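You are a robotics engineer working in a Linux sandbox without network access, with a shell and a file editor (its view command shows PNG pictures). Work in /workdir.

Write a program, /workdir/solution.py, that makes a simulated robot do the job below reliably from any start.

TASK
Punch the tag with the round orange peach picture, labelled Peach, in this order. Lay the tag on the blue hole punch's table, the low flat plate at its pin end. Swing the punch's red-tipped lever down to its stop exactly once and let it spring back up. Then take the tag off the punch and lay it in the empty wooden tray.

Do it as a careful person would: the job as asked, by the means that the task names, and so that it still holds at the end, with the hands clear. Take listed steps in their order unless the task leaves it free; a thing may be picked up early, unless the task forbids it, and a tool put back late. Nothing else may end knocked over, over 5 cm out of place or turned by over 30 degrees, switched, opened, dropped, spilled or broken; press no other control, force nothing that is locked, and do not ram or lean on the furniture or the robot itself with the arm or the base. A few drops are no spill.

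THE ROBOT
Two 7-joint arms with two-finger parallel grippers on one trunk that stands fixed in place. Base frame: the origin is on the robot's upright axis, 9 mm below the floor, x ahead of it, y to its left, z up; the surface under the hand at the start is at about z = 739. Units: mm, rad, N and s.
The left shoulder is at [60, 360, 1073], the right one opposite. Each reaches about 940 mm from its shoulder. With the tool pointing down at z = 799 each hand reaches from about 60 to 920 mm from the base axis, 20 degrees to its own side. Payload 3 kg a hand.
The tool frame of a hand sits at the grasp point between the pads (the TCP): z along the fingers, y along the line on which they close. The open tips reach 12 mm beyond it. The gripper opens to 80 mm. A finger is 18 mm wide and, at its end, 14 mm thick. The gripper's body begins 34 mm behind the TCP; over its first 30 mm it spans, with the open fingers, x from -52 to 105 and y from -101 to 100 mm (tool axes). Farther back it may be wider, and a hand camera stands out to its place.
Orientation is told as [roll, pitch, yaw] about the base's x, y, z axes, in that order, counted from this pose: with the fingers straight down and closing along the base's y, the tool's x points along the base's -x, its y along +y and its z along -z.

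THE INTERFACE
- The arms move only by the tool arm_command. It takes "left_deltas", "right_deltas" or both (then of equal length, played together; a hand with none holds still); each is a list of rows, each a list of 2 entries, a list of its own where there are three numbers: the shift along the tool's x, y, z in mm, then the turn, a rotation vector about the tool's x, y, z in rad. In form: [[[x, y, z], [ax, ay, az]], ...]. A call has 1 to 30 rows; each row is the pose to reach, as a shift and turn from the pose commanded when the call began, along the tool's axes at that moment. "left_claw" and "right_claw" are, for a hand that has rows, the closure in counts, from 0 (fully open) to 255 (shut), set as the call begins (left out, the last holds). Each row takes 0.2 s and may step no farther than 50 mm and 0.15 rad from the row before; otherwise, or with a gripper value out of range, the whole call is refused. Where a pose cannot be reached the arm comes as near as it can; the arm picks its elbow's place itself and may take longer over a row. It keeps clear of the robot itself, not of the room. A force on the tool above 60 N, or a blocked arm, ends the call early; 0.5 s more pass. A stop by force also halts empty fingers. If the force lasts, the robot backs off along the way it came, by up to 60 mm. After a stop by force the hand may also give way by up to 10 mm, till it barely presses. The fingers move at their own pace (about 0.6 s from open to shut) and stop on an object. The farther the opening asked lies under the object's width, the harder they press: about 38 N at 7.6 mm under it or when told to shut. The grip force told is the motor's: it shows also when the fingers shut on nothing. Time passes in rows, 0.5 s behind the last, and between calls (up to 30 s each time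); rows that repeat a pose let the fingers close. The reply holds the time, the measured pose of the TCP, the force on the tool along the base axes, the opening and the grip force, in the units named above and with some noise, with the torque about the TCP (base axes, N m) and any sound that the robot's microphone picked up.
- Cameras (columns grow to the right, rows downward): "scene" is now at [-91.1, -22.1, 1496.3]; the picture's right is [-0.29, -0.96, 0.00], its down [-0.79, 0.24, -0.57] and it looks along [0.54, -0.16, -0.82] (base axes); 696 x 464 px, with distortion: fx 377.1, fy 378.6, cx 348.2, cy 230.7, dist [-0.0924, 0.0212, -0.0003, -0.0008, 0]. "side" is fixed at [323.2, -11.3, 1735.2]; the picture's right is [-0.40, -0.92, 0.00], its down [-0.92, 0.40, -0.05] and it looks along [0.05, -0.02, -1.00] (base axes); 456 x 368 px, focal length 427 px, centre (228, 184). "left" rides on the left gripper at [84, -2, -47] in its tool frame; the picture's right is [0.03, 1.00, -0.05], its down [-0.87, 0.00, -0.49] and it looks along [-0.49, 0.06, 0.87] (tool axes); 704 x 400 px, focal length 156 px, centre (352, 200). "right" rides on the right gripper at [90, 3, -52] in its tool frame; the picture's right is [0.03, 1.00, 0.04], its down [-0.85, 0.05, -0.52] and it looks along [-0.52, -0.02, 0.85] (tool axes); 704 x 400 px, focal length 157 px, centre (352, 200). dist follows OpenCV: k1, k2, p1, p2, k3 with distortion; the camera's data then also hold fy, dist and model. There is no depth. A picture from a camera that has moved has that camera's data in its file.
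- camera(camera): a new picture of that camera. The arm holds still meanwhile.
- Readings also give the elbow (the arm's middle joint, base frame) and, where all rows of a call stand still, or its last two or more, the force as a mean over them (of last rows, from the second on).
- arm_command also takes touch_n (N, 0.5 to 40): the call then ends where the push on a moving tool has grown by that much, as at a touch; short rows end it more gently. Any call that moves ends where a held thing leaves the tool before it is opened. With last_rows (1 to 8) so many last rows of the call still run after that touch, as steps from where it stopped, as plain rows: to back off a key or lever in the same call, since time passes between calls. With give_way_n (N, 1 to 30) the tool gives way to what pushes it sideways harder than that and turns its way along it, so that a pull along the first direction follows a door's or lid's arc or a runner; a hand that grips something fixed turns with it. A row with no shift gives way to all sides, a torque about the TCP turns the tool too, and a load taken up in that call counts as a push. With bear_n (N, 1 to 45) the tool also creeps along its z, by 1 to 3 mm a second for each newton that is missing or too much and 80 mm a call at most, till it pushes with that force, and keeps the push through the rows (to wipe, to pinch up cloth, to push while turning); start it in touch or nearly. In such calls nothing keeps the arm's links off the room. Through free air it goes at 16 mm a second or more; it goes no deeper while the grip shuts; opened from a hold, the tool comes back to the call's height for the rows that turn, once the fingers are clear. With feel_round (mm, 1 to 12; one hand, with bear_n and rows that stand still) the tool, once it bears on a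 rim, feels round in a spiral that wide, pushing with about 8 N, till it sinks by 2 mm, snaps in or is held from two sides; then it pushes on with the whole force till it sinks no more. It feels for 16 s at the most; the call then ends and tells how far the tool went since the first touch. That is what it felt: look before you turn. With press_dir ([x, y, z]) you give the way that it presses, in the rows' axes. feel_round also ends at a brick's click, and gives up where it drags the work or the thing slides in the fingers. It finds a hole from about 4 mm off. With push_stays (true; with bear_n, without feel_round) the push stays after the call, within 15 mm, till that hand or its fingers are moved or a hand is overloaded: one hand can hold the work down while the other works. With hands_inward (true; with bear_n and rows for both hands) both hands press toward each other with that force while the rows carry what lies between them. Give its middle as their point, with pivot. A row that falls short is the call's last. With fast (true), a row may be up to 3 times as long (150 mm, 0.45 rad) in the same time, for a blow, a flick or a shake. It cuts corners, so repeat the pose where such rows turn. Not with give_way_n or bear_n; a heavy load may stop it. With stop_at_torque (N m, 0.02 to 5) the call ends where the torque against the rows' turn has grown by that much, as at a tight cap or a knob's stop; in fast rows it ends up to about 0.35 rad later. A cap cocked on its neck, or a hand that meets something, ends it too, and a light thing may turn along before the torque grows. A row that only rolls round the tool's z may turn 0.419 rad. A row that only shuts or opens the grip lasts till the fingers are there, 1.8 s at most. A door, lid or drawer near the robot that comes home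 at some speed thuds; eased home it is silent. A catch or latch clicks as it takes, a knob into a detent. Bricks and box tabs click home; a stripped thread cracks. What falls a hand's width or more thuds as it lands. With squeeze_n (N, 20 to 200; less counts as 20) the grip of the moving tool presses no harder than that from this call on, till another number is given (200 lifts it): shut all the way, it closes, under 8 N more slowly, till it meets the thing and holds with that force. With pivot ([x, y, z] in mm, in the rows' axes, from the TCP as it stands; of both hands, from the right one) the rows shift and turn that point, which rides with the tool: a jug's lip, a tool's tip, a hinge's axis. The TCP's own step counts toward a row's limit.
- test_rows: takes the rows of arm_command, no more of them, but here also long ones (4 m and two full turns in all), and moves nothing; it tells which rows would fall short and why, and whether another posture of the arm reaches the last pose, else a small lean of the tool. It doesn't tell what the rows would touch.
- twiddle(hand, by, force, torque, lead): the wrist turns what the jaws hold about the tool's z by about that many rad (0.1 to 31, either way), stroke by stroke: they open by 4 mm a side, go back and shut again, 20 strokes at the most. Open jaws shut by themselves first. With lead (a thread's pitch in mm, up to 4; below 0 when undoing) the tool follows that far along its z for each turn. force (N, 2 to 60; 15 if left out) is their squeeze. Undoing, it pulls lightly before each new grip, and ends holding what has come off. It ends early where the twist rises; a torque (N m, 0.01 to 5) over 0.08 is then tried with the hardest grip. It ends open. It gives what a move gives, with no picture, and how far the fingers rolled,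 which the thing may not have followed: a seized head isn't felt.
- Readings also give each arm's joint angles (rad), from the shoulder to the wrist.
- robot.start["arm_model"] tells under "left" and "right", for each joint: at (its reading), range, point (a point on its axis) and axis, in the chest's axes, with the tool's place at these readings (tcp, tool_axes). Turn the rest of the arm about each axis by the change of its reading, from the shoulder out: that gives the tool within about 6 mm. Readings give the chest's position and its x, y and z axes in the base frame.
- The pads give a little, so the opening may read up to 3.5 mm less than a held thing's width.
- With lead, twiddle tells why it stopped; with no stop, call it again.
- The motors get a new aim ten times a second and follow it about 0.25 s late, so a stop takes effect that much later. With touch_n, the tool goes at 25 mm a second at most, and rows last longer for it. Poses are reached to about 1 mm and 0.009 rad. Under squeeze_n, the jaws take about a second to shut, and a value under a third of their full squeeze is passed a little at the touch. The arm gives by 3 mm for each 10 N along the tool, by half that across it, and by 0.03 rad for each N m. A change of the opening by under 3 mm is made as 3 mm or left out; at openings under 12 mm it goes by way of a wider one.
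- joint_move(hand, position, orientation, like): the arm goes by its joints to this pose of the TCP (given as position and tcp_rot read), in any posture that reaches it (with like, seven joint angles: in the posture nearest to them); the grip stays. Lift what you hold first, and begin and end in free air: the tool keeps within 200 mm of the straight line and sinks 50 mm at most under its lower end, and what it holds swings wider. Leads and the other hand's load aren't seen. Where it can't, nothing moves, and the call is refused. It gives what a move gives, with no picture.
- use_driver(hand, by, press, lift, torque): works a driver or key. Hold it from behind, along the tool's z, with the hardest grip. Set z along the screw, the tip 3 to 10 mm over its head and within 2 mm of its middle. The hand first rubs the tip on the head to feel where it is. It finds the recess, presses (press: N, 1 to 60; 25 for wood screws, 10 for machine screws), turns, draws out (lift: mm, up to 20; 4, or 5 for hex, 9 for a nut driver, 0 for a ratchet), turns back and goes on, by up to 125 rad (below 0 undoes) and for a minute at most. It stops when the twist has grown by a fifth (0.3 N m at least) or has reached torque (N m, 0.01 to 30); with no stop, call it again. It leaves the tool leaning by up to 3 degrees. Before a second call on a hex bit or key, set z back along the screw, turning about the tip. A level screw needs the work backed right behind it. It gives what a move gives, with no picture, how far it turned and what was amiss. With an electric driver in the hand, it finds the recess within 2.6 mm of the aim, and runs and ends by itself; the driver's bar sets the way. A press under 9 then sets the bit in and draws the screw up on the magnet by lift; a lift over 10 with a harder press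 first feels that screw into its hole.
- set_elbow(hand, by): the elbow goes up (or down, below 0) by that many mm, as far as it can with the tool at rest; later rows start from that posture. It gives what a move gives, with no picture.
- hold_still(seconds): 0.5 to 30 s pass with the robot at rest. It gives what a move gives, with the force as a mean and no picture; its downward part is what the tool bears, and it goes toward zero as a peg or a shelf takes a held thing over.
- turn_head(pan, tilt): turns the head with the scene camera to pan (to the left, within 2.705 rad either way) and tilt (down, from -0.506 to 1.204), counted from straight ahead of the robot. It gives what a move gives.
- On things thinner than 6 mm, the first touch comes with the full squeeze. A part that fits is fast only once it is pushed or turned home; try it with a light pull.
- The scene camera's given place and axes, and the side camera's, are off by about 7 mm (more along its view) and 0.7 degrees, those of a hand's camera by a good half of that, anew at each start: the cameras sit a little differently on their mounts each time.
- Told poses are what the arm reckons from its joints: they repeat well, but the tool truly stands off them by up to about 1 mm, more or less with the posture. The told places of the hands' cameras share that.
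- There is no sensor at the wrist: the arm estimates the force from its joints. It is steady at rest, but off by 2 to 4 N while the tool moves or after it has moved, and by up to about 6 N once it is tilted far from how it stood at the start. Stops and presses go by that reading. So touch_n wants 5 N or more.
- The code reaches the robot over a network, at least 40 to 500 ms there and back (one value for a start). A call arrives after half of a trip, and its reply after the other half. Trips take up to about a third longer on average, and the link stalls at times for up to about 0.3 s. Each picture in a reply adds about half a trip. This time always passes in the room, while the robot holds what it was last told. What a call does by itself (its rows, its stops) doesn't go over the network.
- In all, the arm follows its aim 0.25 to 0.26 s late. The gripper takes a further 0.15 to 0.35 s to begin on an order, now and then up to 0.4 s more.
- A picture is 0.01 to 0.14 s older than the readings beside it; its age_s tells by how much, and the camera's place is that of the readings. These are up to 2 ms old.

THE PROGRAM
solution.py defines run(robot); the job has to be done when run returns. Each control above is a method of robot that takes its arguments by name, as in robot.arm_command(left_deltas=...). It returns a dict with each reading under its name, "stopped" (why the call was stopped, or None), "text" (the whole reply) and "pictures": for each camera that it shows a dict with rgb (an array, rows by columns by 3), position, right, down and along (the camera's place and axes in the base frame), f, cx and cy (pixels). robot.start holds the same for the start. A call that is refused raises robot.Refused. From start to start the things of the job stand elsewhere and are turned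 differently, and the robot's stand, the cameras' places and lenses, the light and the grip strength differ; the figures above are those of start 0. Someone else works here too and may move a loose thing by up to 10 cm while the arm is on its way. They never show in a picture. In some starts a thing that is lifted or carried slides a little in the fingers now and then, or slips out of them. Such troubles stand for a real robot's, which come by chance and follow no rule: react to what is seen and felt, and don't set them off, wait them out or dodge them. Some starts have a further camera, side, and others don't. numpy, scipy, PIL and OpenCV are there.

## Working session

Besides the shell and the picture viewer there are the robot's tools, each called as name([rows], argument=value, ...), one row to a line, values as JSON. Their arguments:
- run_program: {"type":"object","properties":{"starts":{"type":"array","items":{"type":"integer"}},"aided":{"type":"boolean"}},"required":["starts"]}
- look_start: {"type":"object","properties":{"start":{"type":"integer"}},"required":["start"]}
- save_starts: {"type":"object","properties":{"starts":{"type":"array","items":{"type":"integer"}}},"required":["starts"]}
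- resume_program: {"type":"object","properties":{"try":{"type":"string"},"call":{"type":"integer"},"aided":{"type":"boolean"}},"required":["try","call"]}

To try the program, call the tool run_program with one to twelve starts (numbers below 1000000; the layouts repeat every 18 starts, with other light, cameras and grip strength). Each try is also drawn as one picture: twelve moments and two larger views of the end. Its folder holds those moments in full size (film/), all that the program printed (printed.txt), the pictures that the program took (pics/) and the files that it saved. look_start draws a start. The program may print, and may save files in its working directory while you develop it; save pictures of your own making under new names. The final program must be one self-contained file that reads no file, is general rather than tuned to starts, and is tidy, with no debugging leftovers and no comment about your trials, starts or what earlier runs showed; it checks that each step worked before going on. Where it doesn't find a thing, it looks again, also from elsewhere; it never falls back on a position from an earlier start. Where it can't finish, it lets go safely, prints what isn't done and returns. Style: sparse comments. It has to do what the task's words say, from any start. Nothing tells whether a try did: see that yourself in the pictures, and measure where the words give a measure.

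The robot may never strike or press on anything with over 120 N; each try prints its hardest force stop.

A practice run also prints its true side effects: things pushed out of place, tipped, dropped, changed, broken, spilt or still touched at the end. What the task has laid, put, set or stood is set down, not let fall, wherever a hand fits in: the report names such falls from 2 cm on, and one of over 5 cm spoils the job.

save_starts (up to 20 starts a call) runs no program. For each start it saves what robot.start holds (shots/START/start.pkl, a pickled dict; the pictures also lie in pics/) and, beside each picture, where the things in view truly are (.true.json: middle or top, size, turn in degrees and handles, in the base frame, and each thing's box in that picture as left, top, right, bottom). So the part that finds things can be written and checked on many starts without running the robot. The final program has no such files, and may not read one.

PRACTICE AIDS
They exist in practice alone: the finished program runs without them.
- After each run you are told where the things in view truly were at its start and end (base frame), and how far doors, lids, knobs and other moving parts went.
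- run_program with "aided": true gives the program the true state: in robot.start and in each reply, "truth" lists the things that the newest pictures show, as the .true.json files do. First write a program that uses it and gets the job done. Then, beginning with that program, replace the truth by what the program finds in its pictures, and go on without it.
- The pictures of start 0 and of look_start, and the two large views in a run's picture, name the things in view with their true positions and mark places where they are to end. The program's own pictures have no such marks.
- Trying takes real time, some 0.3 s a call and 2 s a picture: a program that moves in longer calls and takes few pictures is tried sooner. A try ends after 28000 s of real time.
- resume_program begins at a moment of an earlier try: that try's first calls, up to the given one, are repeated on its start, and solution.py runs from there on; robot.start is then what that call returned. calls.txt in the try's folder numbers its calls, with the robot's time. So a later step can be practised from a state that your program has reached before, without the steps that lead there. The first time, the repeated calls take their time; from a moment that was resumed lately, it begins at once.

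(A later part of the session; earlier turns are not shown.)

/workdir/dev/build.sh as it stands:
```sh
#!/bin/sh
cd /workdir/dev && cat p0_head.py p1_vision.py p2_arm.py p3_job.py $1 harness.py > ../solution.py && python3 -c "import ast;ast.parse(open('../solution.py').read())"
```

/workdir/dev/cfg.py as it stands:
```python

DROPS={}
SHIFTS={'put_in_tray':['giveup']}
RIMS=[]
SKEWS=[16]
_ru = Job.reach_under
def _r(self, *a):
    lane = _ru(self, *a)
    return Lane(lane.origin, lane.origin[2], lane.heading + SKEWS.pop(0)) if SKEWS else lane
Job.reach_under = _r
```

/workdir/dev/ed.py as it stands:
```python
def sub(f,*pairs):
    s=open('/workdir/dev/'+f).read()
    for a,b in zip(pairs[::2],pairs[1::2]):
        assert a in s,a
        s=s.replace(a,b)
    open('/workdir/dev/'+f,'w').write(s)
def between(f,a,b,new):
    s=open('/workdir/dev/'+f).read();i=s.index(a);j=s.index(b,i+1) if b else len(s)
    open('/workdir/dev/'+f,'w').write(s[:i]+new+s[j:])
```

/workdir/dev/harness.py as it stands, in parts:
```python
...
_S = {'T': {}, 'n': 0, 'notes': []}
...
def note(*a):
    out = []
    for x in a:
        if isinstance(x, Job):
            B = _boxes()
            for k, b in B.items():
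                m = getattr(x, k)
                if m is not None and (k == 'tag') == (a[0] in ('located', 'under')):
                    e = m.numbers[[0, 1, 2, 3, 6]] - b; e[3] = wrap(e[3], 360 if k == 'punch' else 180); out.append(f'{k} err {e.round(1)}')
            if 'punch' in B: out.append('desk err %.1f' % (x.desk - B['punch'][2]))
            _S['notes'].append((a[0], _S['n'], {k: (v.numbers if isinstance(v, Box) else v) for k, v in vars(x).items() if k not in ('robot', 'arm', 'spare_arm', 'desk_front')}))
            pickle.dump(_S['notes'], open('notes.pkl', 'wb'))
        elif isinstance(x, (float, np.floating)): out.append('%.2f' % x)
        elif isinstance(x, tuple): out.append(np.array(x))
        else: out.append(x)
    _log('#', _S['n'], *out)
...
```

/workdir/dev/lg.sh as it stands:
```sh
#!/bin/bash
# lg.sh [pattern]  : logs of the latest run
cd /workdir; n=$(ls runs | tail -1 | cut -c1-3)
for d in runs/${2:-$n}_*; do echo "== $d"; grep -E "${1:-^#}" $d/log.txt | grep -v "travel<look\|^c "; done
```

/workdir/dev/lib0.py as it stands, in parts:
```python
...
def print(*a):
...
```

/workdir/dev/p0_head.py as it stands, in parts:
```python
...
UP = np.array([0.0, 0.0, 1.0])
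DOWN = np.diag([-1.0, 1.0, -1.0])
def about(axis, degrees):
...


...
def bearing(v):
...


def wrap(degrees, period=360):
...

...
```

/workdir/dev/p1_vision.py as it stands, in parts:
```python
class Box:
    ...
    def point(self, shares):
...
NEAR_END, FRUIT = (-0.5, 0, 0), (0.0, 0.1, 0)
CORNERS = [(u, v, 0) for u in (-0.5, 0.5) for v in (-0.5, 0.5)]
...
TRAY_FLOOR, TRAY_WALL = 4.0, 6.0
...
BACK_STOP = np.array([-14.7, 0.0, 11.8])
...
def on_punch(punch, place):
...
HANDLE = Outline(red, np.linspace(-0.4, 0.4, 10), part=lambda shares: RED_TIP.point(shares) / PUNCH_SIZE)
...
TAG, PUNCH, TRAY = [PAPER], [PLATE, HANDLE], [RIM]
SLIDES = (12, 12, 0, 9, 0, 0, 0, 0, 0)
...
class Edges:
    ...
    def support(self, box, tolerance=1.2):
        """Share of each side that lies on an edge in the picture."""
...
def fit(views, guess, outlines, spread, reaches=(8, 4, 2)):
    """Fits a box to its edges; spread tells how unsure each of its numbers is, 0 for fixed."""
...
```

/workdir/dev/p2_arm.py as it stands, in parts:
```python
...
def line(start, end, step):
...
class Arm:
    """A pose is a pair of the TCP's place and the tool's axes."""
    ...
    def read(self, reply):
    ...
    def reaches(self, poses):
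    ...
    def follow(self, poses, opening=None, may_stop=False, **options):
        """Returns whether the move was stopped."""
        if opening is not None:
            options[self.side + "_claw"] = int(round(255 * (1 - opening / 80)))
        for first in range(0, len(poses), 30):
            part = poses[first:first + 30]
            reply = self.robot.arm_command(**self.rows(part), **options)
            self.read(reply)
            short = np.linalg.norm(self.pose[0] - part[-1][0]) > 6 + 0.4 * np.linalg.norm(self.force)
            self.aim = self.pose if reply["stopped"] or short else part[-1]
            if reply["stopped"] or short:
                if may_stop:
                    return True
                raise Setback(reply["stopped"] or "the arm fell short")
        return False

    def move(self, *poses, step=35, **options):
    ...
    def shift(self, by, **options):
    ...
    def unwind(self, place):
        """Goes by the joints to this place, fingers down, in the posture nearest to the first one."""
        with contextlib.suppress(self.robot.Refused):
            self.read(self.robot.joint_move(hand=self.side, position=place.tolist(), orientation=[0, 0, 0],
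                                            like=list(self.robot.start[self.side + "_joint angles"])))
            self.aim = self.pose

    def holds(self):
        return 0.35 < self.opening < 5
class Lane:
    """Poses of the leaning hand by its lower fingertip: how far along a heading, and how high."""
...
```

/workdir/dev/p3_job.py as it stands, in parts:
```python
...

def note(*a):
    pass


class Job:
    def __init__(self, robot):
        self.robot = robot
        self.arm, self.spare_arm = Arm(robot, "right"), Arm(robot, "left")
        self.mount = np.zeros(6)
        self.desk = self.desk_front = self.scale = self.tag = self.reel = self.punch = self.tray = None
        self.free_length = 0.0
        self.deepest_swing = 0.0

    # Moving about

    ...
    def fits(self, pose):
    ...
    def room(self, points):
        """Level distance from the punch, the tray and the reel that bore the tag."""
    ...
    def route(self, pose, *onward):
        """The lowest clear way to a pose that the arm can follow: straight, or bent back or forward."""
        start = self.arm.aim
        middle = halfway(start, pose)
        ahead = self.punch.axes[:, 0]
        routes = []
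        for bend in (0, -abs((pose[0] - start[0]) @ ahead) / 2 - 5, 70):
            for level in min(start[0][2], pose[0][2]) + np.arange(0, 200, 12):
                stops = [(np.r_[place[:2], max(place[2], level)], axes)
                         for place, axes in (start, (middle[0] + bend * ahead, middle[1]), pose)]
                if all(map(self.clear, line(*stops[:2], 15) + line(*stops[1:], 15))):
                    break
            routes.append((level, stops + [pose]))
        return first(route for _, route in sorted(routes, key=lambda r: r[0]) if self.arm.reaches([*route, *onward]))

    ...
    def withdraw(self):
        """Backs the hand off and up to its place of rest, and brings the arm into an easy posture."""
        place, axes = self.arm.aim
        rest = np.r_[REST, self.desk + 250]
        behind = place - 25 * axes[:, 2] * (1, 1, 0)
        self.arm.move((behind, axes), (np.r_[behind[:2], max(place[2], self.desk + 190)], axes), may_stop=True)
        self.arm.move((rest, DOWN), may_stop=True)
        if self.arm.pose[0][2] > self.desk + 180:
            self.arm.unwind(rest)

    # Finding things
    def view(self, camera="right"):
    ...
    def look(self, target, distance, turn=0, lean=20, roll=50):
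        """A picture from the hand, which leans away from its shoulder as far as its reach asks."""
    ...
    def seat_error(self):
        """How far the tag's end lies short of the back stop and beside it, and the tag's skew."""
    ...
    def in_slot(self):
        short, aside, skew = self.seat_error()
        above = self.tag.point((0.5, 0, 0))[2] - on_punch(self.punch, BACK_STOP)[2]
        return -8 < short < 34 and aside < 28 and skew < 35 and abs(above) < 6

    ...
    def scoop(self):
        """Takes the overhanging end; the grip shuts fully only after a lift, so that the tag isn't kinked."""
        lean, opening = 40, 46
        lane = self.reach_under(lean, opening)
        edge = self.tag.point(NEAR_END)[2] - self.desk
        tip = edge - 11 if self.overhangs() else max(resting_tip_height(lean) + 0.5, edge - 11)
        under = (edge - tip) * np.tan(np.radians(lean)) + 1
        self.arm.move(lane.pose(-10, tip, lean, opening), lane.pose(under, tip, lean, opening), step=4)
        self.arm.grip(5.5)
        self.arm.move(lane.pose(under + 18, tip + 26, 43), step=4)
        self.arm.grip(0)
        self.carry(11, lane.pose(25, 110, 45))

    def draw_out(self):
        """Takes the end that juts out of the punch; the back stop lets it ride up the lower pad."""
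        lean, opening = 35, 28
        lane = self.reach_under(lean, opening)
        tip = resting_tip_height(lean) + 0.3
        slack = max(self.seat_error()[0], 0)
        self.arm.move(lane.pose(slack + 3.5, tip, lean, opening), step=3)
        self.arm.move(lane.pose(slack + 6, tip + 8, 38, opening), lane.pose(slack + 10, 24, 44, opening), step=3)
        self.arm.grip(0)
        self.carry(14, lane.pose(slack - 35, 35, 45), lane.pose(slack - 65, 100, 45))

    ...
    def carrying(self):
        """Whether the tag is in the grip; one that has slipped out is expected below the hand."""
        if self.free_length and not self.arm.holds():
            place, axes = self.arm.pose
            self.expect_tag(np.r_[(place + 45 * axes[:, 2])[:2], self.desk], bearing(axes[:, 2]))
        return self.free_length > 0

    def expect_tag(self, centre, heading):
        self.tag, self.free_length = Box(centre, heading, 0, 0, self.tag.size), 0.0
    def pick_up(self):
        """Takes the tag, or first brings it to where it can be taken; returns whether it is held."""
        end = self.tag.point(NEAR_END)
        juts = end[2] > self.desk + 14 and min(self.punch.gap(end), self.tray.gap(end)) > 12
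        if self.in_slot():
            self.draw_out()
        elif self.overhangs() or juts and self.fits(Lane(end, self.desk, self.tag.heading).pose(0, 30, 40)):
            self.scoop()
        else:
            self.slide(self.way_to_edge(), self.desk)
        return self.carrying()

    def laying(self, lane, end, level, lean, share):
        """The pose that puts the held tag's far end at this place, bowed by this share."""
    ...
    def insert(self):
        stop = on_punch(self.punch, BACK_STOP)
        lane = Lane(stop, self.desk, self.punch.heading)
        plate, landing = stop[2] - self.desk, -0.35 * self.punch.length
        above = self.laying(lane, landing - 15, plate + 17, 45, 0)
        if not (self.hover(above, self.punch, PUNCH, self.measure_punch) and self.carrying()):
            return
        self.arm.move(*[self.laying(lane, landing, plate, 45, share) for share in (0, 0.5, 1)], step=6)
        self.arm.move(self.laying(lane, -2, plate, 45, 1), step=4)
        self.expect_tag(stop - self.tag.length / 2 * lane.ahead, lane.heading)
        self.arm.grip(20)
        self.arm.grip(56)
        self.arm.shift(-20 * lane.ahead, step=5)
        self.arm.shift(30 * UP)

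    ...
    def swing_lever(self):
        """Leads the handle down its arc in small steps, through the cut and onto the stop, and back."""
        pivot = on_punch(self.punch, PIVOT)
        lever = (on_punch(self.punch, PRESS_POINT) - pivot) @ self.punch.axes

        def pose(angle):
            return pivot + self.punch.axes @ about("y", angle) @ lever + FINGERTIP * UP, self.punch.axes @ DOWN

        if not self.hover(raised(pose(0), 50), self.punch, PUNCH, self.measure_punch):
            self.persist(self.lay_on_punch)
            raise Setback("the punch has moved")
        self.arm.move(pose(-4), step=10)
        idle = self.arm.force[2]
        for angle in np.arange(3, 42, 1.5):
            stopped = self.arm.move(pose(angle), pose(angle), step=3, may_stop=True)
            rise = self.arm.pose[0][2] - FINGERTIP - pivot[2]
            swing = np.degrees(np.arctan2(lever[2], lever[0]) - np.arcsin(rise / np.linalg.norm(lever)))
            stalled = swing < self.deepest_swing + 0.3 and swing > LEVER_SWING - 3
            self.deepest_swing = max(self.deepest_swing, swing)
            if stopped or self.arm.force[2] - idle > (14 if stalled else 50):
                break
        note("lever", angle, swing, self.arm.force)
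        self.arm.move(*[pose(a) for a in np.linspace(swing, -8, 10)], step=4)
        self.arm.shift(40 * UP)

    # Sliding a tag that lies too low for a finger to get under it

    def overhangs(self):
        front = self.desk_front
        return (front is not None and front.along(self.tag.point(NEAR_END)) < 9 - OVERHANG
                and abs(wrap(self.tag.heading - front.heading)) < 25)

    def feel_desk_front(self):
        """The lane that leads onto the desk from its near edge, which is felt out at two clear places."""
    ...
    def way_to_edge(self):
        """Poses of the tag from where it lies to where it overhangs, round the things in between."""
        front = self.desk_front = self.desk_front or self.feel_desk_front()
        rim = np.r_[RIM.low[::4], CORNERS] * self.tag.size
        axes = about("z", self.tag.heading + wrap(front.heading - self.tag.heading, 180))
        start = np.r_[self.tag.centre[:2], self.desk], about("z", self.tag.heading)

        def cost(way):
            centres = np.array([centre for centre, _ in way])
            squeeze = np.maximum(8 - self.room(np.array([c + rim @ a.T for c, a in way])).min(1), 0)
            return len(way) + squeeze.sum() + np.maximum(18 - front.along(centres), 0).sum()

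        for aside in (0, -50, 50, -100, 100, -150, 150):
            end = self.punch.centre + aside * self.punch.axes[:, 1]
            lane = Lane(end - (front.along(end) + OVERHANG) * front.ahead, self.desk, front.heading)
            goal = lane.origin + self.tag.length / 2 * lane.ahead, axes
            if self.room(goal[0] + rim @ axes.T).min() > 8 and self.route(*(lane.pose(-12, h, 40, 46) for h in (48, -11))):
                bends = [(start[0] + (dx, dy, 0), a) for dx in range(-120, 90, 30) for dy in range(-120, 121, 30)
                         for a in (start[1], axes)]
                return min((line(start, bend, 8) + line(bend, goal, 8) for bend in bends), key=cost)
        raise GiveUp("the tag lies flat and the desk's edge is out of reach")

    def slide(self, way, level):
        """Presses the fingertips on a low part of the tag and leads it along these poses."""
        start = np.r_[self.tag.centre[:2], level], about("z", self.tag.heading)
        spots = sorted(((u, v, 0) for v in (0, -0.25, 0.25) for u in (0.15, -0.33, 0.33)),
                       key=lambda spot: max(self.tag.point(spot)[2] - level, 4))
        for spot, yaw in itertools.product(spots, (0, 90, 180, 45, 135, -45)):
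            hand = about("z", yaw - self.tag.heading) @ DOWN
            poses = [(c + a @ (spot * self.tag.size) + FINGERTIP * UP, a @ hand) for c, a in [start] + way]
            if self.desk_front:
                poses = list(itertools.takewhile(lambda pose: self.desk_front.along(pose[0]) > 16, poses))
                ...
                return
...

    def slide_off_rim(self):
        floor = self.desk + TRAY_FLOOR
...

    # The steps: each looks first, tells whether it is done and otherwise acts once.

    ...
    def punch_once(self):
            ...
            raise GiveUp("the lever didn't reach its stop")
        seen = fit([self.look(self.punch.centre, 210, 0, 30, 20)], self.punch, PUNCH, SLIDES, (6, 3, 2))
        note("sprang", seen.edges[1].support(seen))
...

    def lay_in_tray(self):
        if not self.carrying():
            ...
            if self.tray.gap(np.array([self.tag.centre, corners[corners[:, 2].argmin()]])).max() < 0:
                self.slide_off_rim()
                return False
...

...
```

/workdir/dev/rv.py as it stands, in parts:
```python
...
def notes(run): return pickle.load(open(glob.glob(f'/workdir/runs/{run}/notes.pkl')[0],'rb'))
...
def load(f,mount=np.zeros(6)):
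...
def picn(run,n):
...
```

```bash
cd /workdir/dev; python3 - <<'E'
from ed import *
sub('p3_job.py',"aside < 28 and skew < 35","aside < 45 and skew < 40",
"        self.arm.move(self.laying(lane, -2, plate, 45, 1), step=4)\n",
"        self.view(); note('bowed', self, self.arm.pose[0])\n        self.arm.move(self.laying(lane, -2, plate, 45, 1), step=4)\n")
sub('harness.py',"'spare_arm', 'desk_front')}))","'spare_arm', 'desk_front')} | {'pose': x.arm.pose, 'true': _S['T'].get('peach tag')}))")
E
./build.sh "cfg.py inj.py"
```

```text
(no output)
```

run_program(starts=[22], aided=true)

```text
start 22: the program ran to its end; ended at 562 s after 385 calls; force stops 0; side effects: tag peach is still touched; picture: runs/033_start22/film.png
truly, at the start (base frame, mm): peach tag middle [519.0, 274.0, 798.0], its own corners [[465.0, 306.0, 798.0], [466.0, 242.0, 798.0], [573.0, 243.0, 798.0], [573.0, 306.0, 798.0]], 100% lying open; tag punch's table top [471.0, 102.0, 791.0], turned -94.0 degrees; tag punch lever middle [565.0, 96.0, 846.0], turned to -0.0 degrees (shut 0.0, open 21.0); wooden tag tray middle [417.0, -208.0, 788.0], turned -113.0 degrees; thread take-up link middle [653.0, -383.0, 1051.0], slid to 0.0 (shut -2.0, open 37.0); cream ribbon reel middle [519.0, 274.0, 788.0], turned -94.0 degrees; journal page middle [702.0, 386.0, 779.0], its own corners [[626.0, 441.0, 779.0], [625.0, 333.0, 779.0], [777.0, 331.0, 779.0], [778.0, 439.0, 779.0]], 100% lying open; muslin strip middle [673.0, 232.0, 779.0], its own corners [[616.0, 269.0, 779.0], [609.0, 219.0, 779.0], [730.0, 195.0, 779.0], [738.0, 246.0, 779.0]], 100% lying open; thread tension dial middle [650.0, -442.0, 1023.0], turned to 90.0 degrees (shut 0.0, open 180.0); plum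 tag middle [657.0, -56.0, 779.0], its own corners [[607.0, -18.0, 779.0], [599.0, -81.0, 779.0], [706.0, -94.0, 779.0], [714.0, -30.0, 779.0]], 100% lying open; bobbin cover middle [628.0, -385.0, 859.0], slid to 0.0 (shut 0.0, open 37.0); presser foot middle [703.0, -390.0, 897.0], slid to 6.4 (shut 0.0, open 9.0); tag punch middle [542.0, 98.0, 807.0], turned -94.0 degrees; lemon tag middle [658.0, 30.0, 779.0], its own corners [[603.0, 59.0, 779.0], [605.0, -4.0, 779.0], [713.0, 0.0, 779.0], [711.0, 64.0, 779.0]], 100% lying open; accessory drawer middle [684.0, -321.0, 820.0], slid to 0.0 (shut 0.0, open 58.0); brown thread bobbin middle [648.0, -387.0, 849.0], turned -94.0 degrees
truly, at the end (base frame, mm): peach tag middle [418.0, -71.0, 980.0], its own corners [[450.0, -80.0, 1023.0], [386.0, -79.0, 1024.0], [387.0, -75.0, 936.0], [450.0, -75.0, 937.0]], 30% lying open; tag punch's table top [471.0, 102.0, 791.0], turned -94.0 degrees; tag punch lever middle [565.0, 96.0, 846.0], turned to -0.0 degrees (shut 0.0, open 21.0); wooden tag tray middle [417.0, -208.0, 788.0], turned -113.0 degrees; tag punch middle [542.0, 98.0, 807.0], turned -94.0 degrees; plum tag middle [657.0, -56.0, 779.0], its own corners [[607.0, -18.0, 779.0], [599.0, -81.0, 779.0], [706.0, -94.0, 779.0], [714.0, -30.0, 779.0]], 100% lying open; lemon tag middle [658.0, 30.0, 779.0], its own corners [[603.0, 59.0, 779.0], [605.0, -4.0, 779.0], [713.0, 0.0, 779.0], [711.0, 64.0, 779.0]], 100% lying open; apple tag middle [668.0, 114.0, 779.0], its own corners [[617.0, 152.0, 779.0], [611.0, 88.0, 779.0], [718.0, 77.0, 779.0], [724.0, 141.0, 779.0]], 100% lying open; bobbin cover middle [628.0, -385.0, 859.0], slid to 0.0 (shut 0.0, open 37.0); accessory drawer middle [684.0, -321.0, 820.0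], slid to 0.0 (shut 0.0, open 58.0); brown thread bobbin middle [648.0, -387.0, 849.0], turned -94.0 degrees; needle bar middle [689.0, -389.0, 924.0], slid to 0.0 (shut -1.0, open 23.0); cream ribbon reel middle [519.0, 274.0, 788.0], turned -94.0 degrees; presser foot middle [703.0, -390.0, 897.0], slid to 6.4 (shut 0.0, open 9.0); feed dog middle [688.0, -389.0, 858.0], slid to -0.0 (shut -1.0, open 3.0); brown backing card middle [792.0, -42.0, 779.0], its own corners [[738.0, 1.0, 779.0], [730.0, -71.0, 779.0], [847.0, -84.0, 779.0], [855.0, -13.0, 779.0]], 100% lying open
truly, parts that move: tag punch lever turns from 0 (shut) to 21 (open) degrees: -0 at the start, -0 to -0 on the way, -0 at the end; thread take-up link slides from -2 (shut) to 37 (open) mm: 0 at the start, 0 to 0 on the way, 0 at the end; thread tension dial turns from 0 (shut) to 180 (open) degrees: 90 at the start, 90 to 90 on the way, 90 at the end; bobbin cover slides from 0 (shut) to 37 (open) mm: 0 at the start, 0 to 0 on the way, 0 at the end; presser foot slides from 0 (shut) to 9 (open) mm: 6.4 at the start, 6.4 to 6.4 on the way, 6.4 at the end; accessory drawer slides from 0 (shut) to 58 (open) mm: 0 at the start, 0 to 0 on the way, 0 at the end; presser foot lever turns from 0 (shut) to 70 (open) degrees: 70 at the start, 70 to 70 on the way, 70 at the end; feed dog slides from -1 (shut) to 3 (open) mm: -0 at the start, -0 to -0 on the way, -0 at the end
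Not done: laying the tag on the punch, punching it, laying it in the tray (the peach tag was not found).
```

```bash
cd /workdir; dev/lg.sh '^#|Error|^v|carry<|draw_out<|set_down<' | grep -v 'touch True\| under\|survey\|measure' | sed -E 's/punch err \[[^]]*\] //; s/\[[^]]*\] q  w/w/; s/F \[[^]]*\]//' | cut -c1-100 | head -50
```

```text
== runs/033_start22
# 23 calib 5 [-0.01  0.   -0.    1.56  2.34  4.97] 0.98
# 31 punch [0.78 0.97 0.9  0.95]
# 39 located tag err [-0.1 -0.3  0.3  0.2  1.7] desk err -1.1 [-0.28  0.69] [-37.77 179.21   3.84]
# 43 confirm [1. 1. 1. 1.] [ 0.19  0.63  0.   -0.07]
# 47 confirm [1.   0.75 1.   0.94] [ 0.65  1.33  0.   -0.18]
m 52 carry<scoop w 1.4  depth 6.1 x 2,33 y 0,-12 z 113,81,50 
# 56 confirm [0.92 0.55 1.   0.62] [-0.91  0.09  0.   -0.23]
# 58 bowed tray err [-7.1 -1.9 -1.1  0.2  3.7] desk err -1.2 [364.6 107.2 824. ]
v 59 insert move tag punch[0, 0]
v 60 insert grip tag punch[0, 0]
# 71 located tag err [-0.  -0.7  0.9  0.2  1.7] desk err -1.2 [-1.43  0.34] [ 7.03 34.48 16.49]
# 75 confirm [1.   0.94 1.   0.5 ] [0.41 0.47 0.   0.14]
# 79 confirm [0.81 0.88 0.88 0.44] [1.   0.42 0.   0.42]
m 80 draw_out<pick_up w 28.1  depth 14.9 x 1,0 y 13,-68 z 21,15,11 pin -0.0 
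m 81 draw_out<pick_up w 28.1  depth 18.2 x 2,1 y 13,-44 z 36,21,12 pin -0.0 
m 82 draw_out<pick_up w 1.4  depth 22.1 x 3,3 y 0,-43 z 48,22,11 pin -0.0 
m 83 carry<draw_out w 1.4  depth 22.2 x 3,2 y -1,3 z 114,75,36 pin -0.0 
# 87 confirm [0.95 0.6  1.   0.66] [3.69 0.36 0.   0.08]
# 89 bowed tray err [-7.1 -1.9 -1.1  0.2  3.7] desk err -1.1 [368.1 107.  823.1]
# 127 SETBACK the peach tag was not found
# 163 SETBACK the peach tag was not found
# 199 SETBACK the peach tag was not found
# 235 SETBACK the peach tag was not found
# 271 SETBACK the peach tag was not found
# 307 SETBACK the peach tag was not found
# 343 SETBACK the peach tag was not found
# 379 SETBACK the peach tag was not found
```

```bash
cd /workdir; awk '$2>=88 && $2<=98' runs/033*/log.txt | grep '^[mv]' | sed -E 's/\[[^]]*\] q (\[[^]]*\])? w/w/; s/F \[[^]]*\]//' | cut -c1-100; cd dev; cat > t9.py <<'E'
from rv import *
run='033_start22'
ims=[]
for st in [n for n in notes(run) if n[0]=='bowed']:
    S=st[2]
    for f in picn(run,st[1])[-2:]:
        v=load(f,S['mount']); ims.append(cv2.resize((255*(v.rgb[100:330,230:460]/255)**.8).astype(np.uint8),(330,330),interpolation=cv2.INTER_CUBIC))
cv2.imwrite('/workdir/view/a.png',np.hstack(ims)[...,::-1])
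E
python3 t9.py
```

```text
m 88 insert<lay_on_punch w 1.4  depth 22.1 x 3,2 y -0,-29 z 52,21,0 
m 90 insert<lay_on_punch w 1.4  depth 22.3 x 3,1 y -2,9 z 53,19,0 
m 91 insert<lay_on_punch w 20.5  depth 23.2 x 3,1 y -2,9 z 54,16,0 
m 92 insert<lay_on_punch w 55.4  depth 30.3 x 2,1 y 7,9 z 52,16,0 
m 93 insert<lay_on_punch w 55.4  depth 30.1 x 2,1 y 21,-4 z 42,15,1 
m 94 insert<lay_on_punch w 55.4  depth 10.1 x 1,1 y 27,18 z 54,21,0 
m 96 travel<look w 1.4  depth 9.1 x 2,1 y -0,6 z 134,92,52 
m 97 travel<look w 1.4  depth 9.1 x 2,1 y -0,6 z 134,92,52 
```

View /workdir/view/a.png

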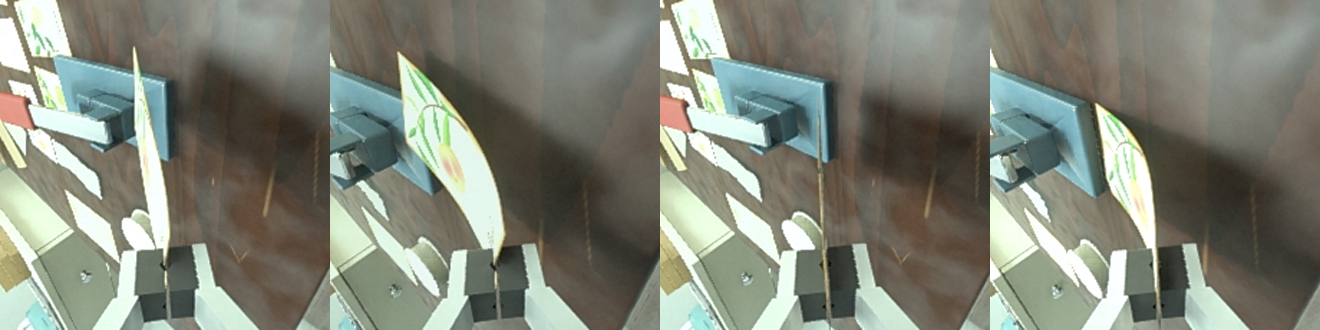

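```bash
cd /workdir; grep -h '^m' runs/02*/log.txt runs/03*/log.txt | grep -oE ' w [0-2]\.[0-9]' | sort | uniq -c | awk '{printf "%s:%s ",$3,$1}'; echo; grep -h 'carry<' runs/0[23]*/log.txt | grep depth | sed -E 's/^m [0-9]* carry<//; s/\[.*depth//; s/ z .*//' | sort | tr '\n' ';'; cd dev; python3 - <<'E'
from ed import *
sub('p3_job.py',
"        self.view(); note('bowed', self, self.arm.pose[0])\n","",
"-0.35 * self.punch.length","-0.3 * self.punch.length",
"        slack = max(self.seat_error()[0], 0)\n","        slack = max(((on_punch(self.punch, BACK_STOP) - self.tag.point(CORNERS)) @ self.punch.axes[:, 0]).min(), 0)\n",
"""bearing(axes[:, 2]))
        return self.free_length > 0""","""bearing(axes[:, 2]))
        elif self.tag and self.arm.holds() and not self.free_length:
            self.free_length = self.tag.length - 10
        return self.free_length > 0""")
E
./build.sh "cfg.py inj.py"
```

```text
0.0:2407 1.1:6 1.2:12 1.3:42 1.4:232 1.5:96 1.6:47 1.7:11 1.8:11 
draw_out  13.4 x 0,3 y 1,3;draw_out  14.2 x 2,1 y -0,2;draw_out  15.3 x -4,-2 y -1,-2;draw_out  16.7 x -0,0 y 0,3;draw_out  19.4 x -2,-2 y 0,3;draw_out  22.2 x 3,2 y -1,3;scoop  10.1 x 1,2 y -0,3;scoop  11.7 x -0,-0 y -0,-18;scoop  12.2 x -1,-2 y 0,4;scoop  13.3 x -1,0 y 1,-21;scoop  13.9 x 0,-1 y -0,4;scoop  6.1 x 2,33 y 0,-12;scoop  7.7 x 0,31 y -0,-12;scoop  8.6 x -1,-1 y -0,2;scoop  9.5 x 2,3 y 0,3;scoop  9.7 x 0,0 y -0,3;
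```

```bash
cd /workdir/dev; python3 - <<'E'
from ed import *
sub('p3_job.py',"-0.3 * self.punch.length","-0.32 * self.punch.length","lane.pose(under + 18, tip + 26, 43)","lane.pose(under + 21, tip + 33, 45)")
E
./build.sh "cfg.py inj.py"
```

```text
(no output)
```

run_program(starts=[22], aided=true)

```text
start 22: the program ran to its end; ended at 412 s after 271 calls; force stops 0; side effects: none; picture: runs/034_start22/film.png
truly, at the start (base frame, mm): peach tag middle [519.0, 274.0, 798.0], its own corners [[465.0, 306.0, 798.0], [466.0, 242.0, 798.0], [573.0, 243.0, 798.0], [573.0, 306.0, 798.0]], 100% lying open; tag punch's table top [471.0, 102.0, 791.0], turned -94.0 degrees; tag punch lever middle [565.0, 96.0, 846.0], turned to -0.0 degrees (shut 0.0, open 21.0); wooden tag tray middle [417.0, -208.0, 788.0], turned -113.0 degrees; thread take-up link middle [653.0, -383.0, 1051.0], slid to 0.0 (shut -2.0, open 37.0); cream ribbon reel middle [519.0, 274.0, 788.0], turned -94.0 degrees; journal page middle [702.0, 386.0, 779.0], its own corners [[626.0, 441.0, 779.0], [625.0, 333.0, 779.0], [777.0, 331.0, 779.0], [778.0, 439.0, 779.0]], 100% lying open; muslin strip middle [673.0, 232.0, 779.0], its own corners [[616.0, 269.0, 779.0], [609.0, 219.0, 779.0], [730.0, 195.0, 779.0], [738.0, 246.0, 779.0]], 100% lying open; thread tension dial middle [650.0, -442.0, 1023.0], turned to 90.0 degrees (shut 0.0, open 180.0); plum tag middle [657.0, -56.0, 779.0], its own corners [[607.0, -18.0, 779.0], [599.0, -81.0, 779.0], [706.0, -94.0, 779.0], [714.0, -30.0, 779.0]], 100% lying open; bobbin cover middle [628.0, -385.0, 859.0], slid to 0.0 (shut 0.0, open 37.0); presser foot middle [703.0, -390.0, 897.0], slid to 6.4 (shut 0.0, open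 9.0); tag punch middle [542.0, 98.0, 807.0], turned -94.0 degrees; lemon tag middle [658.0, 30.0, 779.0], its own corners [[603.0, 59.0, 779.0], [605.0, -4.0, 779.0], [713.0, 0.0, 779.0], [711.0, 64.0, 779.0]], 100% lying open; accessory drawer middle [684.0, -321.0, 820.0], slid to 0.0 (shut 0.0, open 58.0); brown thread bobbin middle [648.0, -387.0, 849.0], turned -94.0 degrees
truly, at the end (base frame, mm): peach tag middle [610.0, 277.0, 779.0], its own corners [[558.0, 312.0, 779.0], [554.0, 249.0, 782.0], [661.0, 242.0, 780.0], [665.0, 306.0, 779.0]], 100% lying open; tag punch's table top [471.0, 102.0, 791.0], turned -94.0 degrees; tag punch lever middle [565.0, 96.0, 846.0], turned to -0.0 degrees (shut 0.0, open 21.0); wooden tag tray middle [417.0, -208.0, 788.0], turned -113.0 degrees; tag punch middle [542.0, 98.0, 807.0], turned -94.0 degrees; plum tag middle [657.0, -56.0, 779.0], its own corners [[607.0, -18.0, 779.0], [599.0, -81.0, 779.0], [706.0, -94.0, 779.0], [714.0, -30.0, 779.0]], 100% lying open; lemon tag middle [658.0, 30.0, 779.0], its own corners [[603.0, 59.0, 779.0], [605.0, -4.0, 779.0], [713.0, 0.0, 779.0], [711.0, 64.0, 779.0]], 100% lying open; apple tag middle [668.0, 114.0, 779.0], its own corners [[617.0, 152.0, 779.0], [611.0, 88.0, 779.0], [718.0, 77.0, 779.0], [724.0, 141.0, 779.0]], 100% lying open; bobbin cover middle [628.0, -385.0, 859.0], slid to 0.0 (shut 0.0, open 37.0); accessory drawer middle [684.0, -321.0, 820.0], slid to 0.0 (shut 0.0, open 58.0); brown thread bobbin middle [648.0, -387.0, 849.0], turned -94.0 degrees; needle bar middle [689.0, -389.0, 924.0], slid to 0.0 (shut -1.0, open 23.0); presser foot middle [703.0, -390.0, 897.0], slid to 6.4 (shut 0.0, open 9.0); cream ribbon reel middle [522.0, 276.0, 788.0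], turned -97.0 degrees; feed dog middle [688.0, -389.0, 858.0], slid to -0.0 (shut -1.0, open 3.0); brown backing card middle [792.0, -42.0, 779.0], its own corners [[738.0, 1.0, 779.0], [730.0, -71.0, 779.0], [847.0, -84.0, 779.0], [855.0, -13.0, 779.0]], 100% lying open
truly, parts that move: tag punch lever turns from 0 (shut) to 21 (open) degrees: -0 at the start, -0 to -0 on the way, -0 at the end; thread take-up link slides from -2 (shut) to 37 (open) mm: 0 at the start, 0 to 0 on the way, 0 at the end; thread tension dial turns from 0 (shut) to 180 (open) degrees: 90 at the start, 90 to 90 on the way, 90 at the end; bobbin cover slides from 0 (shut) to 37 (open) mm: 0 at the start, 0 to 0 on the way, 0 at the end; presser foot slides from 0 (shut) to 9 (open) mm: 6.4 at the start, 6.4 to 6.4 on the way, 6.4 at the end; accessory drawer slides from 0 (shut) to 58 (open) mm: 0 at the start, 0 to 0 on the way, 0 at the end; presser foot lever turns from 0 (shut) to 70 (open) degrees: 70 at the start, 70 to 70 on the way, 70 at the end; feed dog slides from -1 (shut) to 3 (open) mm: -0 at the start, -0 to -0 on the way, -0 at the end
Not done: laying the tag on the punch, punching it, laying it in the tray (the tag can't be reached where it lies).
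```

```bash
cd /workdir; dev/lg.sh '^#|Error|carry<|scoop<|insert<|draw_out<|set_down<' | grep -v 'touch True\| under\|survey\|measure\|confirm' | sed -E 's/punch err \[[^]]*\] //; s/\[[^]]*\] q  w/w/; s/F \[[^]]*\]//' | cut -c1-96 | head -48
```

```text
== runs/034_start22
# 23 calib 5 [-0.   -0.    0.    2.06  2.52  8.35] 0.98
# 31 punch [0.7  1.   0.98 0.93]
# 39 located tag err [-0.  -0.2 -0.2 -0.1 -0.1] desk err -0.8 [-0.56  0.72] [-36.21 179.23   3.5
m 48 scoop<pick_up w 46.4  depth 9.8 x -1,29 y 19,-60 z 19,19,19 
m 49 scoop<pick_up w 5.0  depth 7.0 x -0,30 y 2,-69 z 28,21,18 
m 50 scoop<pick_up w 5.0  depth -15.9 x 0,32 y 15,-56 z 21,19,18 
m 51 scoop<pick_up w 0.0  depth -15.9 x 0,32 y 15,-56 z 21,19,18 
# 51 SETBACK the tag wasn't caught
# 62 located tag err [ 0.2 -1.3  0.6  0.5 -0.7] desk err -1.1 [2.02 0.04] [-66.33 185.58   2.64]
m 71 scoop<pick_up w 45.7  depth 3.8 x -4,10 y 8,-69 z 24,19,16 
m 72 scoop<pick_up w 5.8  depth -1.5 x -6,12 y -2,-74 z 26,19,12 
m 73 scoop<pick_up w 5.8  depth -5.7 x -5,12 y 4,-43 z 37,19,2 
m 74 scoop<pick_up w 0.0  depth -5.7 x -5,12 y 4,-42 z 37,19,2 
# 74 SETBACK the tag wasn't caught
# 85 located tag err [ 0.2 -0.3 -0.1  0.6 -0.6] desk err -1.2 [18.81 -3.89] [-92.49 180.33   3.8
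m 94 scoop<pick_up w 45.7  depth 3.6 x -3,-11 y 12,-43 z 36,18,0 
m 95 scoop<pick_up w 5.4  depth 0.1 x -3,-13 y 1,-50 z 40,19,0 
m 96 scoop<pick_up w 5.4  depth -14.9 x -4,-12 y 24,-27 z 32,15,0 
m 97 scoop<pick_up w 0.0  depth -14.8 x -4,-12 y 24,-27 z 32,15,0 
# 97 SETBACK the tag wasn't caught
# 108 located tag err [ 1.   0.3 -1.1  0.9 -0.7] desk err -1.4 [16.69 -2.03] [-120.65  186.86   
# 115 SETBACK the desk wasn't felt where it should be
# 126 located tag err [ 0.  -0.2  0.6  0.6 -0.8] desk err -1.4 [16.81 -2.52] [-120.76  185.53   
# 133 SETBACK the desk wasn't felt where it should be
# 144 located tag err [ 0.8 -0.  -0.8  0.7 -0.3] desk err -1.4 [16.31 -1.79] [-123.36  185.48   
# 151 SETBACK the desk wasn't felt where it should be
# 162 located tag err [ 0.  -0.6  0.3  0.6 -0.3] desk err -1.4 [13.71 -1.68] [-125.58  184.42   
# 169 SETBACK the desk wasn't felt where it should be
# 180 located tag err [ 0.4 -0.8  0.2  0.6 -0.5] desk err -1.4 [12.15 -1.61] [-125.75  184.34   
# 187 SETBACK the desk wasn't felt where it should be
# 198 located tag err [ 0.4 -0.3 -0.2 -0.   0.2] desk err -1.4 [ 0.26 -1.04] [-126.68  184.24   
# 252 brinks [310.41 -80.   789.62] [334.47 300.   789.62]
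# 253 SETBACK the tag can't be reached where it lies
# 264 located tag err [ 0.4 -0.3 -0.4  0.1  0.2] desk err -1.4 [ 0.18 -0.99] [-126.63  184.37   
# 265 SETBACK the tag can't be reached where it lies
```

```bash
cd /workdir/dev; python3 - <<'E'
from ed import *
sub('p3_job.py',"lane.pose(under + 21, tip + 33, 45)","lane.pose(under + 18, tip + 25, 43)",
"        self.deepest_swing = 0.0\n","        self.deepest_swing = 0.0\n        self.tag_touched = False\n",
"        edge = self.tag.point(NEAR_END)[2] - self.desk\n","        self.tag_touched = True\n        edge = self.tag.point(NEAR_END)[2] - self.desk\n",
"def slide(self, way, level):","def slide(self, way, shares=(0.15, -0.33, 0.33)):",
'''        start = np.r_[self.tag.centre[:2], level], about("z", self.tag.heading)
        spots = sorted(((u, v, 0) for v in (0, -0.25, 0.25) for u in (0.15, -0.33, 0.33)),''',
'''        level = way[0][0][2]
        start = self.tag_pose(level)
        spots = sorted(((u, v, 0) for v in (0, -0.25, 0.25) for u in shares),''',
'''        start = np.r_[self.tag.centre[:2], self.desk], about("z", self.tag.heading)
''','''        start = self.tag_pose(self.desk)
''',
"    def overhangs(self):",'''    def tag_pose(self, level):
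        return np.r_[self.tag.centre[:2], level], about("z", self.tag.heading)

    def way_to(self, place, heading):
        axes = about("z", self.tag.heading + wrap(heading - self.tag.heading, 180))
        return line(self.tag_pose(place[2]), (place, axes), 6)

    def overhangs(self):''',
"self.slide_off_rim()","self.slide(self.way_to(self.tray.centre + TRAY_FLOOR * UP, self.tray.heading))")
between('p3_job.py',"    def slide_off_rim","    # The steps","")
between('p3_job.py',"        juts = end[2]","        return self.carrying()\n\n    def laying",'''        perched = end[2] > self.desk + 14
        if perched and not self.tag_touched:
            self.reel = self.tag.centre
        juts = perched and self.room(end) > 6 and self.fits(Lane(end, self.desk, self.tag.heading).pose(0, 30, 40))
        if self.in_slot():
            self.draw_out()
        elif juts or self.overhangs():
            self.scoop()
        elif perched and np.linalg.norm(self.tag.centre - self.reel) < 55:
            self.slide(self.way_to(self.reel - 4 * self.punch.axes[:, 0], self.punch.heading), [-0.18])
        else:
            self.slide(self.way_to_edge())
''')
E
cat > cfg.py <<'E'

DROPS={}
SHIFTS={'put_in_tray':['giveup']}
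RIMS=[]
SKEWS=[0,16]
MISS=[1]
_ru = Job.reach_under
def _r(self, *a):
    lane = _ru(self, *a)
    return Lane(lane.origin, lane.origin[2], lane.heading + SKEWS.pop(0)) if SKEWS else lane
Job.reach_under = _r
_g = Arm.grip
def _grip(self, o):
    if o == 0 and MISS:
        MISS.pop(); self.shift(np.array([6, 0, 22.]), step=4)
    _g(self, o)
Arm.grip = _grip
E
./build.sh "cfg.py inj.py"
```

```text
(no output)
```

run_program(starts=[22], aided=true)

```text
start 22: the program ran to its end; ended at 317 s after 207 calls; force stops 0; side effects: none; picture: runs/035_start22/film.png
truly, at the start (base frame, mm): peach tag middle [519.0, 274.0, 798.0], its own corners [[465.0, 306.0, 798.0], [466.0, 242.0, 798.0], [573.0, 243.0, 798.0], [573.0, 306.0, 798.0]], 100% lying open; tag punch's table top [471.0, 102.0, 791.0], turned -94.0 degrees; tag punch lever middle [565.0, 96.0, 846.0], turned to -0.0 degrees (shut 0.0, open 21.0); wooden tag tray middle [417.0, -208.0, 788.0], turned -113.0 degrees; thread take-up link middle [653.0, -383.0, 1051.0], slid to 0.0 (shut -2.0, open 37.0); cream ribbon reel middle [519.0, 274.0, 788.0], turned -94.0 degrees; journal page middle [702.0, 386.0, 779.0], its own corners [[626.0, 441.0, 779.0], [625.0, 333.0, 779.0], [777.0, 331.0, 779.0], [778.0, 439.0, 779.0]], 100% lying open; muslin strip middle [673.0, 232.0, 779.0], its own corners [[616.0, 269.0, 779.0], [609.0, 219.0, 779.0], [730.0, 195.0, 779.0], [738.0, 246.0, 779.0]], 100% lying open; thread tension dial middle [650.0, -442.0, 1023.0], turned to 90.0 degrees (shut 0.0, open 180.0); plum tag middle [657.0, -56.0, 779.0], its own corners [[607.0, -18.0, 779.0], [599.0, -81.0, 779.0], [706.0, -94.0, 779.0], [714.0, -30.0, 779.0]], 100% lying open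; bobbin cover middle [628.0, -385.0, 859.0], slid to 0.0 (shut 0.0, open 37.0); presser foot middle [703.0, -390.0, 897.0], slid to 6.4 (shut 0.0, open 9.0); tag punch middle [542.0, 98.0, 807.0], turned -94.0 degrees; lemon tag middle [658.0, 30.0, 779.0], its own corners [[603.0, 59.0, 779.0], [605.0, -4.0, 779.0], [713.0, 0.0, 779.0], [711.0, 64.0, 779.0]], 100% lying open; accessory drawer middle [684.0, -321.0, 820.0], slid to 0.0 (shut 0.0, open 58.0); brown thread bobbin middle [648.0, -387.0, 849.0], turned -94.0 degrees
truly, at the end (base frame, mm): peach tag middle [391.0, 106.0, 779.0], its own corners [[339.0, 141.0, 782.0], [336.0, 77.0, 782.0], [444.0, 72.0, 779.0], [446.0, 135.0, 779.0]], 100% lying open; tag punch's table top [472.0, 103.0, 791.0], turned -94.0 degrees; tag punch lever middle [566.0, 97.0, 846.0], turned to -0.0 degrees (shut 0.0, open 21.0); wooden tag tray middle [417.0, -208.0, 788.0], turned -113.0 degrees; tag punch middle [543.0, 98.0, 807.0], turned -94.0 degrees; plum tag middle [657.0, -56.0, 779.0], its own corners [[607.0, -18.0, 779.0], [599.0, -81.0, 779.0], [706.0, -94.0, 779.0], [714.0, -30.0, 779.0]], 100% lying open; lemon tag middle [659.0, 30.0, 779.0], its own corners [[604.0, 59.0, 779.0], [606.0, -4.0, 779.0], [714.0, 0.0, 779.0], [712.0, 63.0, 779.0]], 100% lying open; apple tag middle [668.0, 115.0, 779.0], its own corners [[617.0, 151.0, 779.0], [611.0, 88.0, 779.0], [719.0, 78.0, 779.0], [725.0, 141.0, 779.0]], 100% lying open; bobbin cover middle [628.0, -385.0, 859.0], slid to 0.0 (shut 0.0, open 37.0); accessory drawer middle [684.0, -321.0, 820.0], slid to 0.0 (shut 0.0, open 58.0); brown thread bobbin middle [648.0, -387.0, 849.0], turned -94.0 degrees; needle bar middle [689.0, -389.0, 924.0], slid to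 0.0 (shut -1.0, open 23.0); cream ribbon reel middle [519.0, 274.0, 788.0], turned -94.0 degrees; presser foot middle [703.0, -390.0, 897.0], slid to 6.4 (shut 0.0, open 9.0); feed dog middle [688.0, -389.0, 858.0], slid to -0.0 (shut -1.0, open 3.0); brown backing card middle [792.0, -42.0, 779.0], its own corners [[738.0, 1.0, 779.0], [730.0, -71.0, 779.0], [847.0, -84.0, 779.0], [855.0, -13.0, 779.0]], 100% lying open
truly, parts that move: tag punch lever turns from 0 (shut) to 21 (open) degrees: -0 at the start, -0 to 21 on the way, -0 at the end; thread take-up link slides from -2 (shut) to 37 (open) mm: 0 at the start, 0 to 0 on the way, 0 at the end; thread tension dial turns from 0 (shut) to 180 (open) degrees: 90 at the start, 90 to 90 on the way, 90 at the end; bobbin cover slides from 0 (shut) to 37 (open) mm: 0 at the start, 0 to 0 on the way, 0 at the end; presser foot slides from 0 (shut) to 9 (open) mm: 6.4 at the start, 6.4 to 6.4 on the way, 6.4 at the end; accessory drawer slides from 0 (shut) to 58 (open) mm: 0 at the start, 0 to 0 on the way, 0 at the end; presser foot lever turns from 0 (shut) to 70 (open) degrees: 70 at the start, 70 to 70 on the way, 70 at the end; feed dog slides from -1 (shut) to 3 (open) mm: -0 at the start, -0 to -0 on the way, -0 at the end
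Not done: laying it in the tray (injected).
```

```bash
cd /workdir; dev/lg.sh '^#|Error|carry<|^v.*cream|^s' | grep -v ' under\|survey\|measure\|confirm' | sed -E 's/(punch|tag) err \[[^]]*\] //; s/\[[^]]*\] q  w/w/; s/F \[[^]]*\]//' | cut -c1-96 | head -36
```

```text
== runs/035_start22
# 23 calib 5 [-0.01  0.   -0.    1.89  2.19  5.26] 0.98
# 31 punch [0.73 1.   0.98 0.95]
# 39 located desk err -0.9 [-0.39  0.56] [-37.87 179.03   3.64]
# 46 touch True -0.07
# 52 SETBACK the tag wasn't caught
# 63 located desk err -1.0 [2.97 0.55] [-63.8  179.35   3.59]
# 70 touch True 0.65
# 81 located desk err -1.0 [1.76 0.72] [-33.13 174.47   0.44]
# 88 touch True -0.20
m 94 carry<scoop w 1.4  depth 8.9 x -1,29 y 0,-28 z 114,88,64 
# 112 located desk err -1.2 [ 1.55 -0.05] [ 5.58 29.19 13.51]
# 119 touch True 0.09
m 124 carry<draw_out w 1.4  depth 17.9 x 2,2 y -0,-1 z 112,73,36 pin -0.0 
# 142 located desk err -1.1 [1.08 0.25] [4.03 2.69 0.06]
# 163 lever 25.50 21.17 [-2.3 -3.2 14.3]
# 169 sprang [1. 1. 0. 1.]
# 177 tray tray err [-7.3 -1.8 -0.9  0.2  3.7] desk err -1.1 [1. 1. 1. 1.] [ 417.76 -208.57  778
# 185 located desk err -1.1 [1.28 0.17] [3.07 2.55 0.  ]
# 192 touch True 0.00
m 197 carry<draw_out w 1.4  depth 13.9 x -2,-2 y -0,-8 z 110,74,38 
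```

```bash
cd /workdir/dev; python3 - <<'E'
from ed import *
sub('p2_arm.py',"for first in range(0, len(poses), 30):\n            part = poses[first:first + 30]","for n in range(0, len(poses), 30):\n            part = poses[n:n + 30]")
sub('p3_job.py',
"""        ahead = self.punch.axes[:, 0]
        routes = []
""","""        if self.punch is None:
            return [middle, pose] if self.arm.reaches([middle, pose]) else None
        ahead = self.punch.axes[:, 0]
        routes = []
""",
"(14 if stalled else 50)","(14 if stalled else 55)",
"""        self.arm.move((behind, axes), (np.r_[behind[:2], max(place[2], self.desk + 190)], axes), may_stop=True)
        self.arm.move((rest, DOWN), may_stop=True)
        if self.arm.pose[0][2] > self.desk + 180:
            self.arm.unwind(rest)
""","""        with contextlib.suppress(self.robot.Refused):
            self.arm.move((behind, axes), (np.r_[behind[:2], max(place[2], self.desk + 190)], axes), may_stop=True)
            self.arm.move((rest, DOWN), may_stop=True)
            if self.arm.pose[0][2] > self.desk + 180:
                self.arm.unwind(rest)
""",
"    # Sliding a tag that lies",'''    def lever_is_up(self, *stance):
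        seen = fit([self.look(self.punch.centre, *stance)], self.punch, PUNCH, SLIDES, (6, 3, 2))
        note("sprang", seen.edges[1].support(seen))
        return seen.edges[PUNCH.index(HANDLE)].support(seen, 2).mean() > 0.5

    # Sliding a tag that lies''')
between('p3_job.py',"        seen = fit([self.look(self.punch.centre, 210","    def lay_in_tray","        return self.lever_is_up(210, 0, 30, 20) or self.lever_is_up(200, -30, 40, 60)\n\n")
sub('p2_arm.py',"""        with contextlib.suppress(self.robot.Refused):
            self.read(self.robot.joint_move(hand=self.side, position=place.tolist(), orientation=[0, 0, 0],
                                            like=list(self.robot.start[self.side + "_joint angles"])))
            self.aim = self.pose
""","""        self.read(self.robot.joint_move(hand=self.side, position=place.tolist(), orientation=[0, 0, 0],
                                        like=list(self.robot.start[self.side + "_joint angles"])))
        self.aim = self.pose
""")
E
cat > final.py <<'E'
import re,ast
s=''.join(open(f'/workdir/dev/{f}').read() for f in ('p0_head.py','p1_vision.py','p2_arm.py','p3_job.py'))
s=s.replace('def note(*a):\n    pass\n\n\n','')
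s=re.sub(r'(?m)^ *note\(.*\n','',s)
open('/workdir/solution.py','w').write(s)
T=ast.parse(s)
names=[n.name for n in ast.walk(T) if isinstance(n,(ast.FunctionDef,ast.ClassDef))]+[n.id for n in ast.walk(T) if isinstance(n,ast.Name) and n.id.isupper()]
print('unused:',{n for n in names if len(re.findall(r'\b'+n+r'\b',s))<2})
for f in ast.walk(T):
    if isinstance(f,ast.FunctionDef):
        st={n.id for n in ast.walk(f) if isinstance(n,ast.Name) and isinstance(n.ctx,ast.Store)}|{a.arg for a in f.args.args}
        ld={n.id for n in ast.walk(f) if isinstance(n,ast.Name) and isinstance(n.ctx,ast.Load)}
        if st-ld-{'_','self'}: print(f.name,st-ld)
print(len(s.split('\n')),'lines; long:',[i+1 for i,l in enumerate(s.split('\n')) if len(l)>120],'note' in s)
E
python3 final.py; grep -n '\.ray(' ../solution.py
cat > cfg.py <<'E'

DROPS={};SHIFTS={};RIMS=[]
def _hide(f): return lambda view, *a: None if view.dist is not None else f(view, *a)
find_punch, find_tray, find_tag = map(_hide, (find_punch, find_tray, find_tag))
E
./build.sh "cfg.py inj.py"
```

```text
unused: {'on_level'}
1081 lines; long: [981] False
69:        ray = self.ray(pixels)
```

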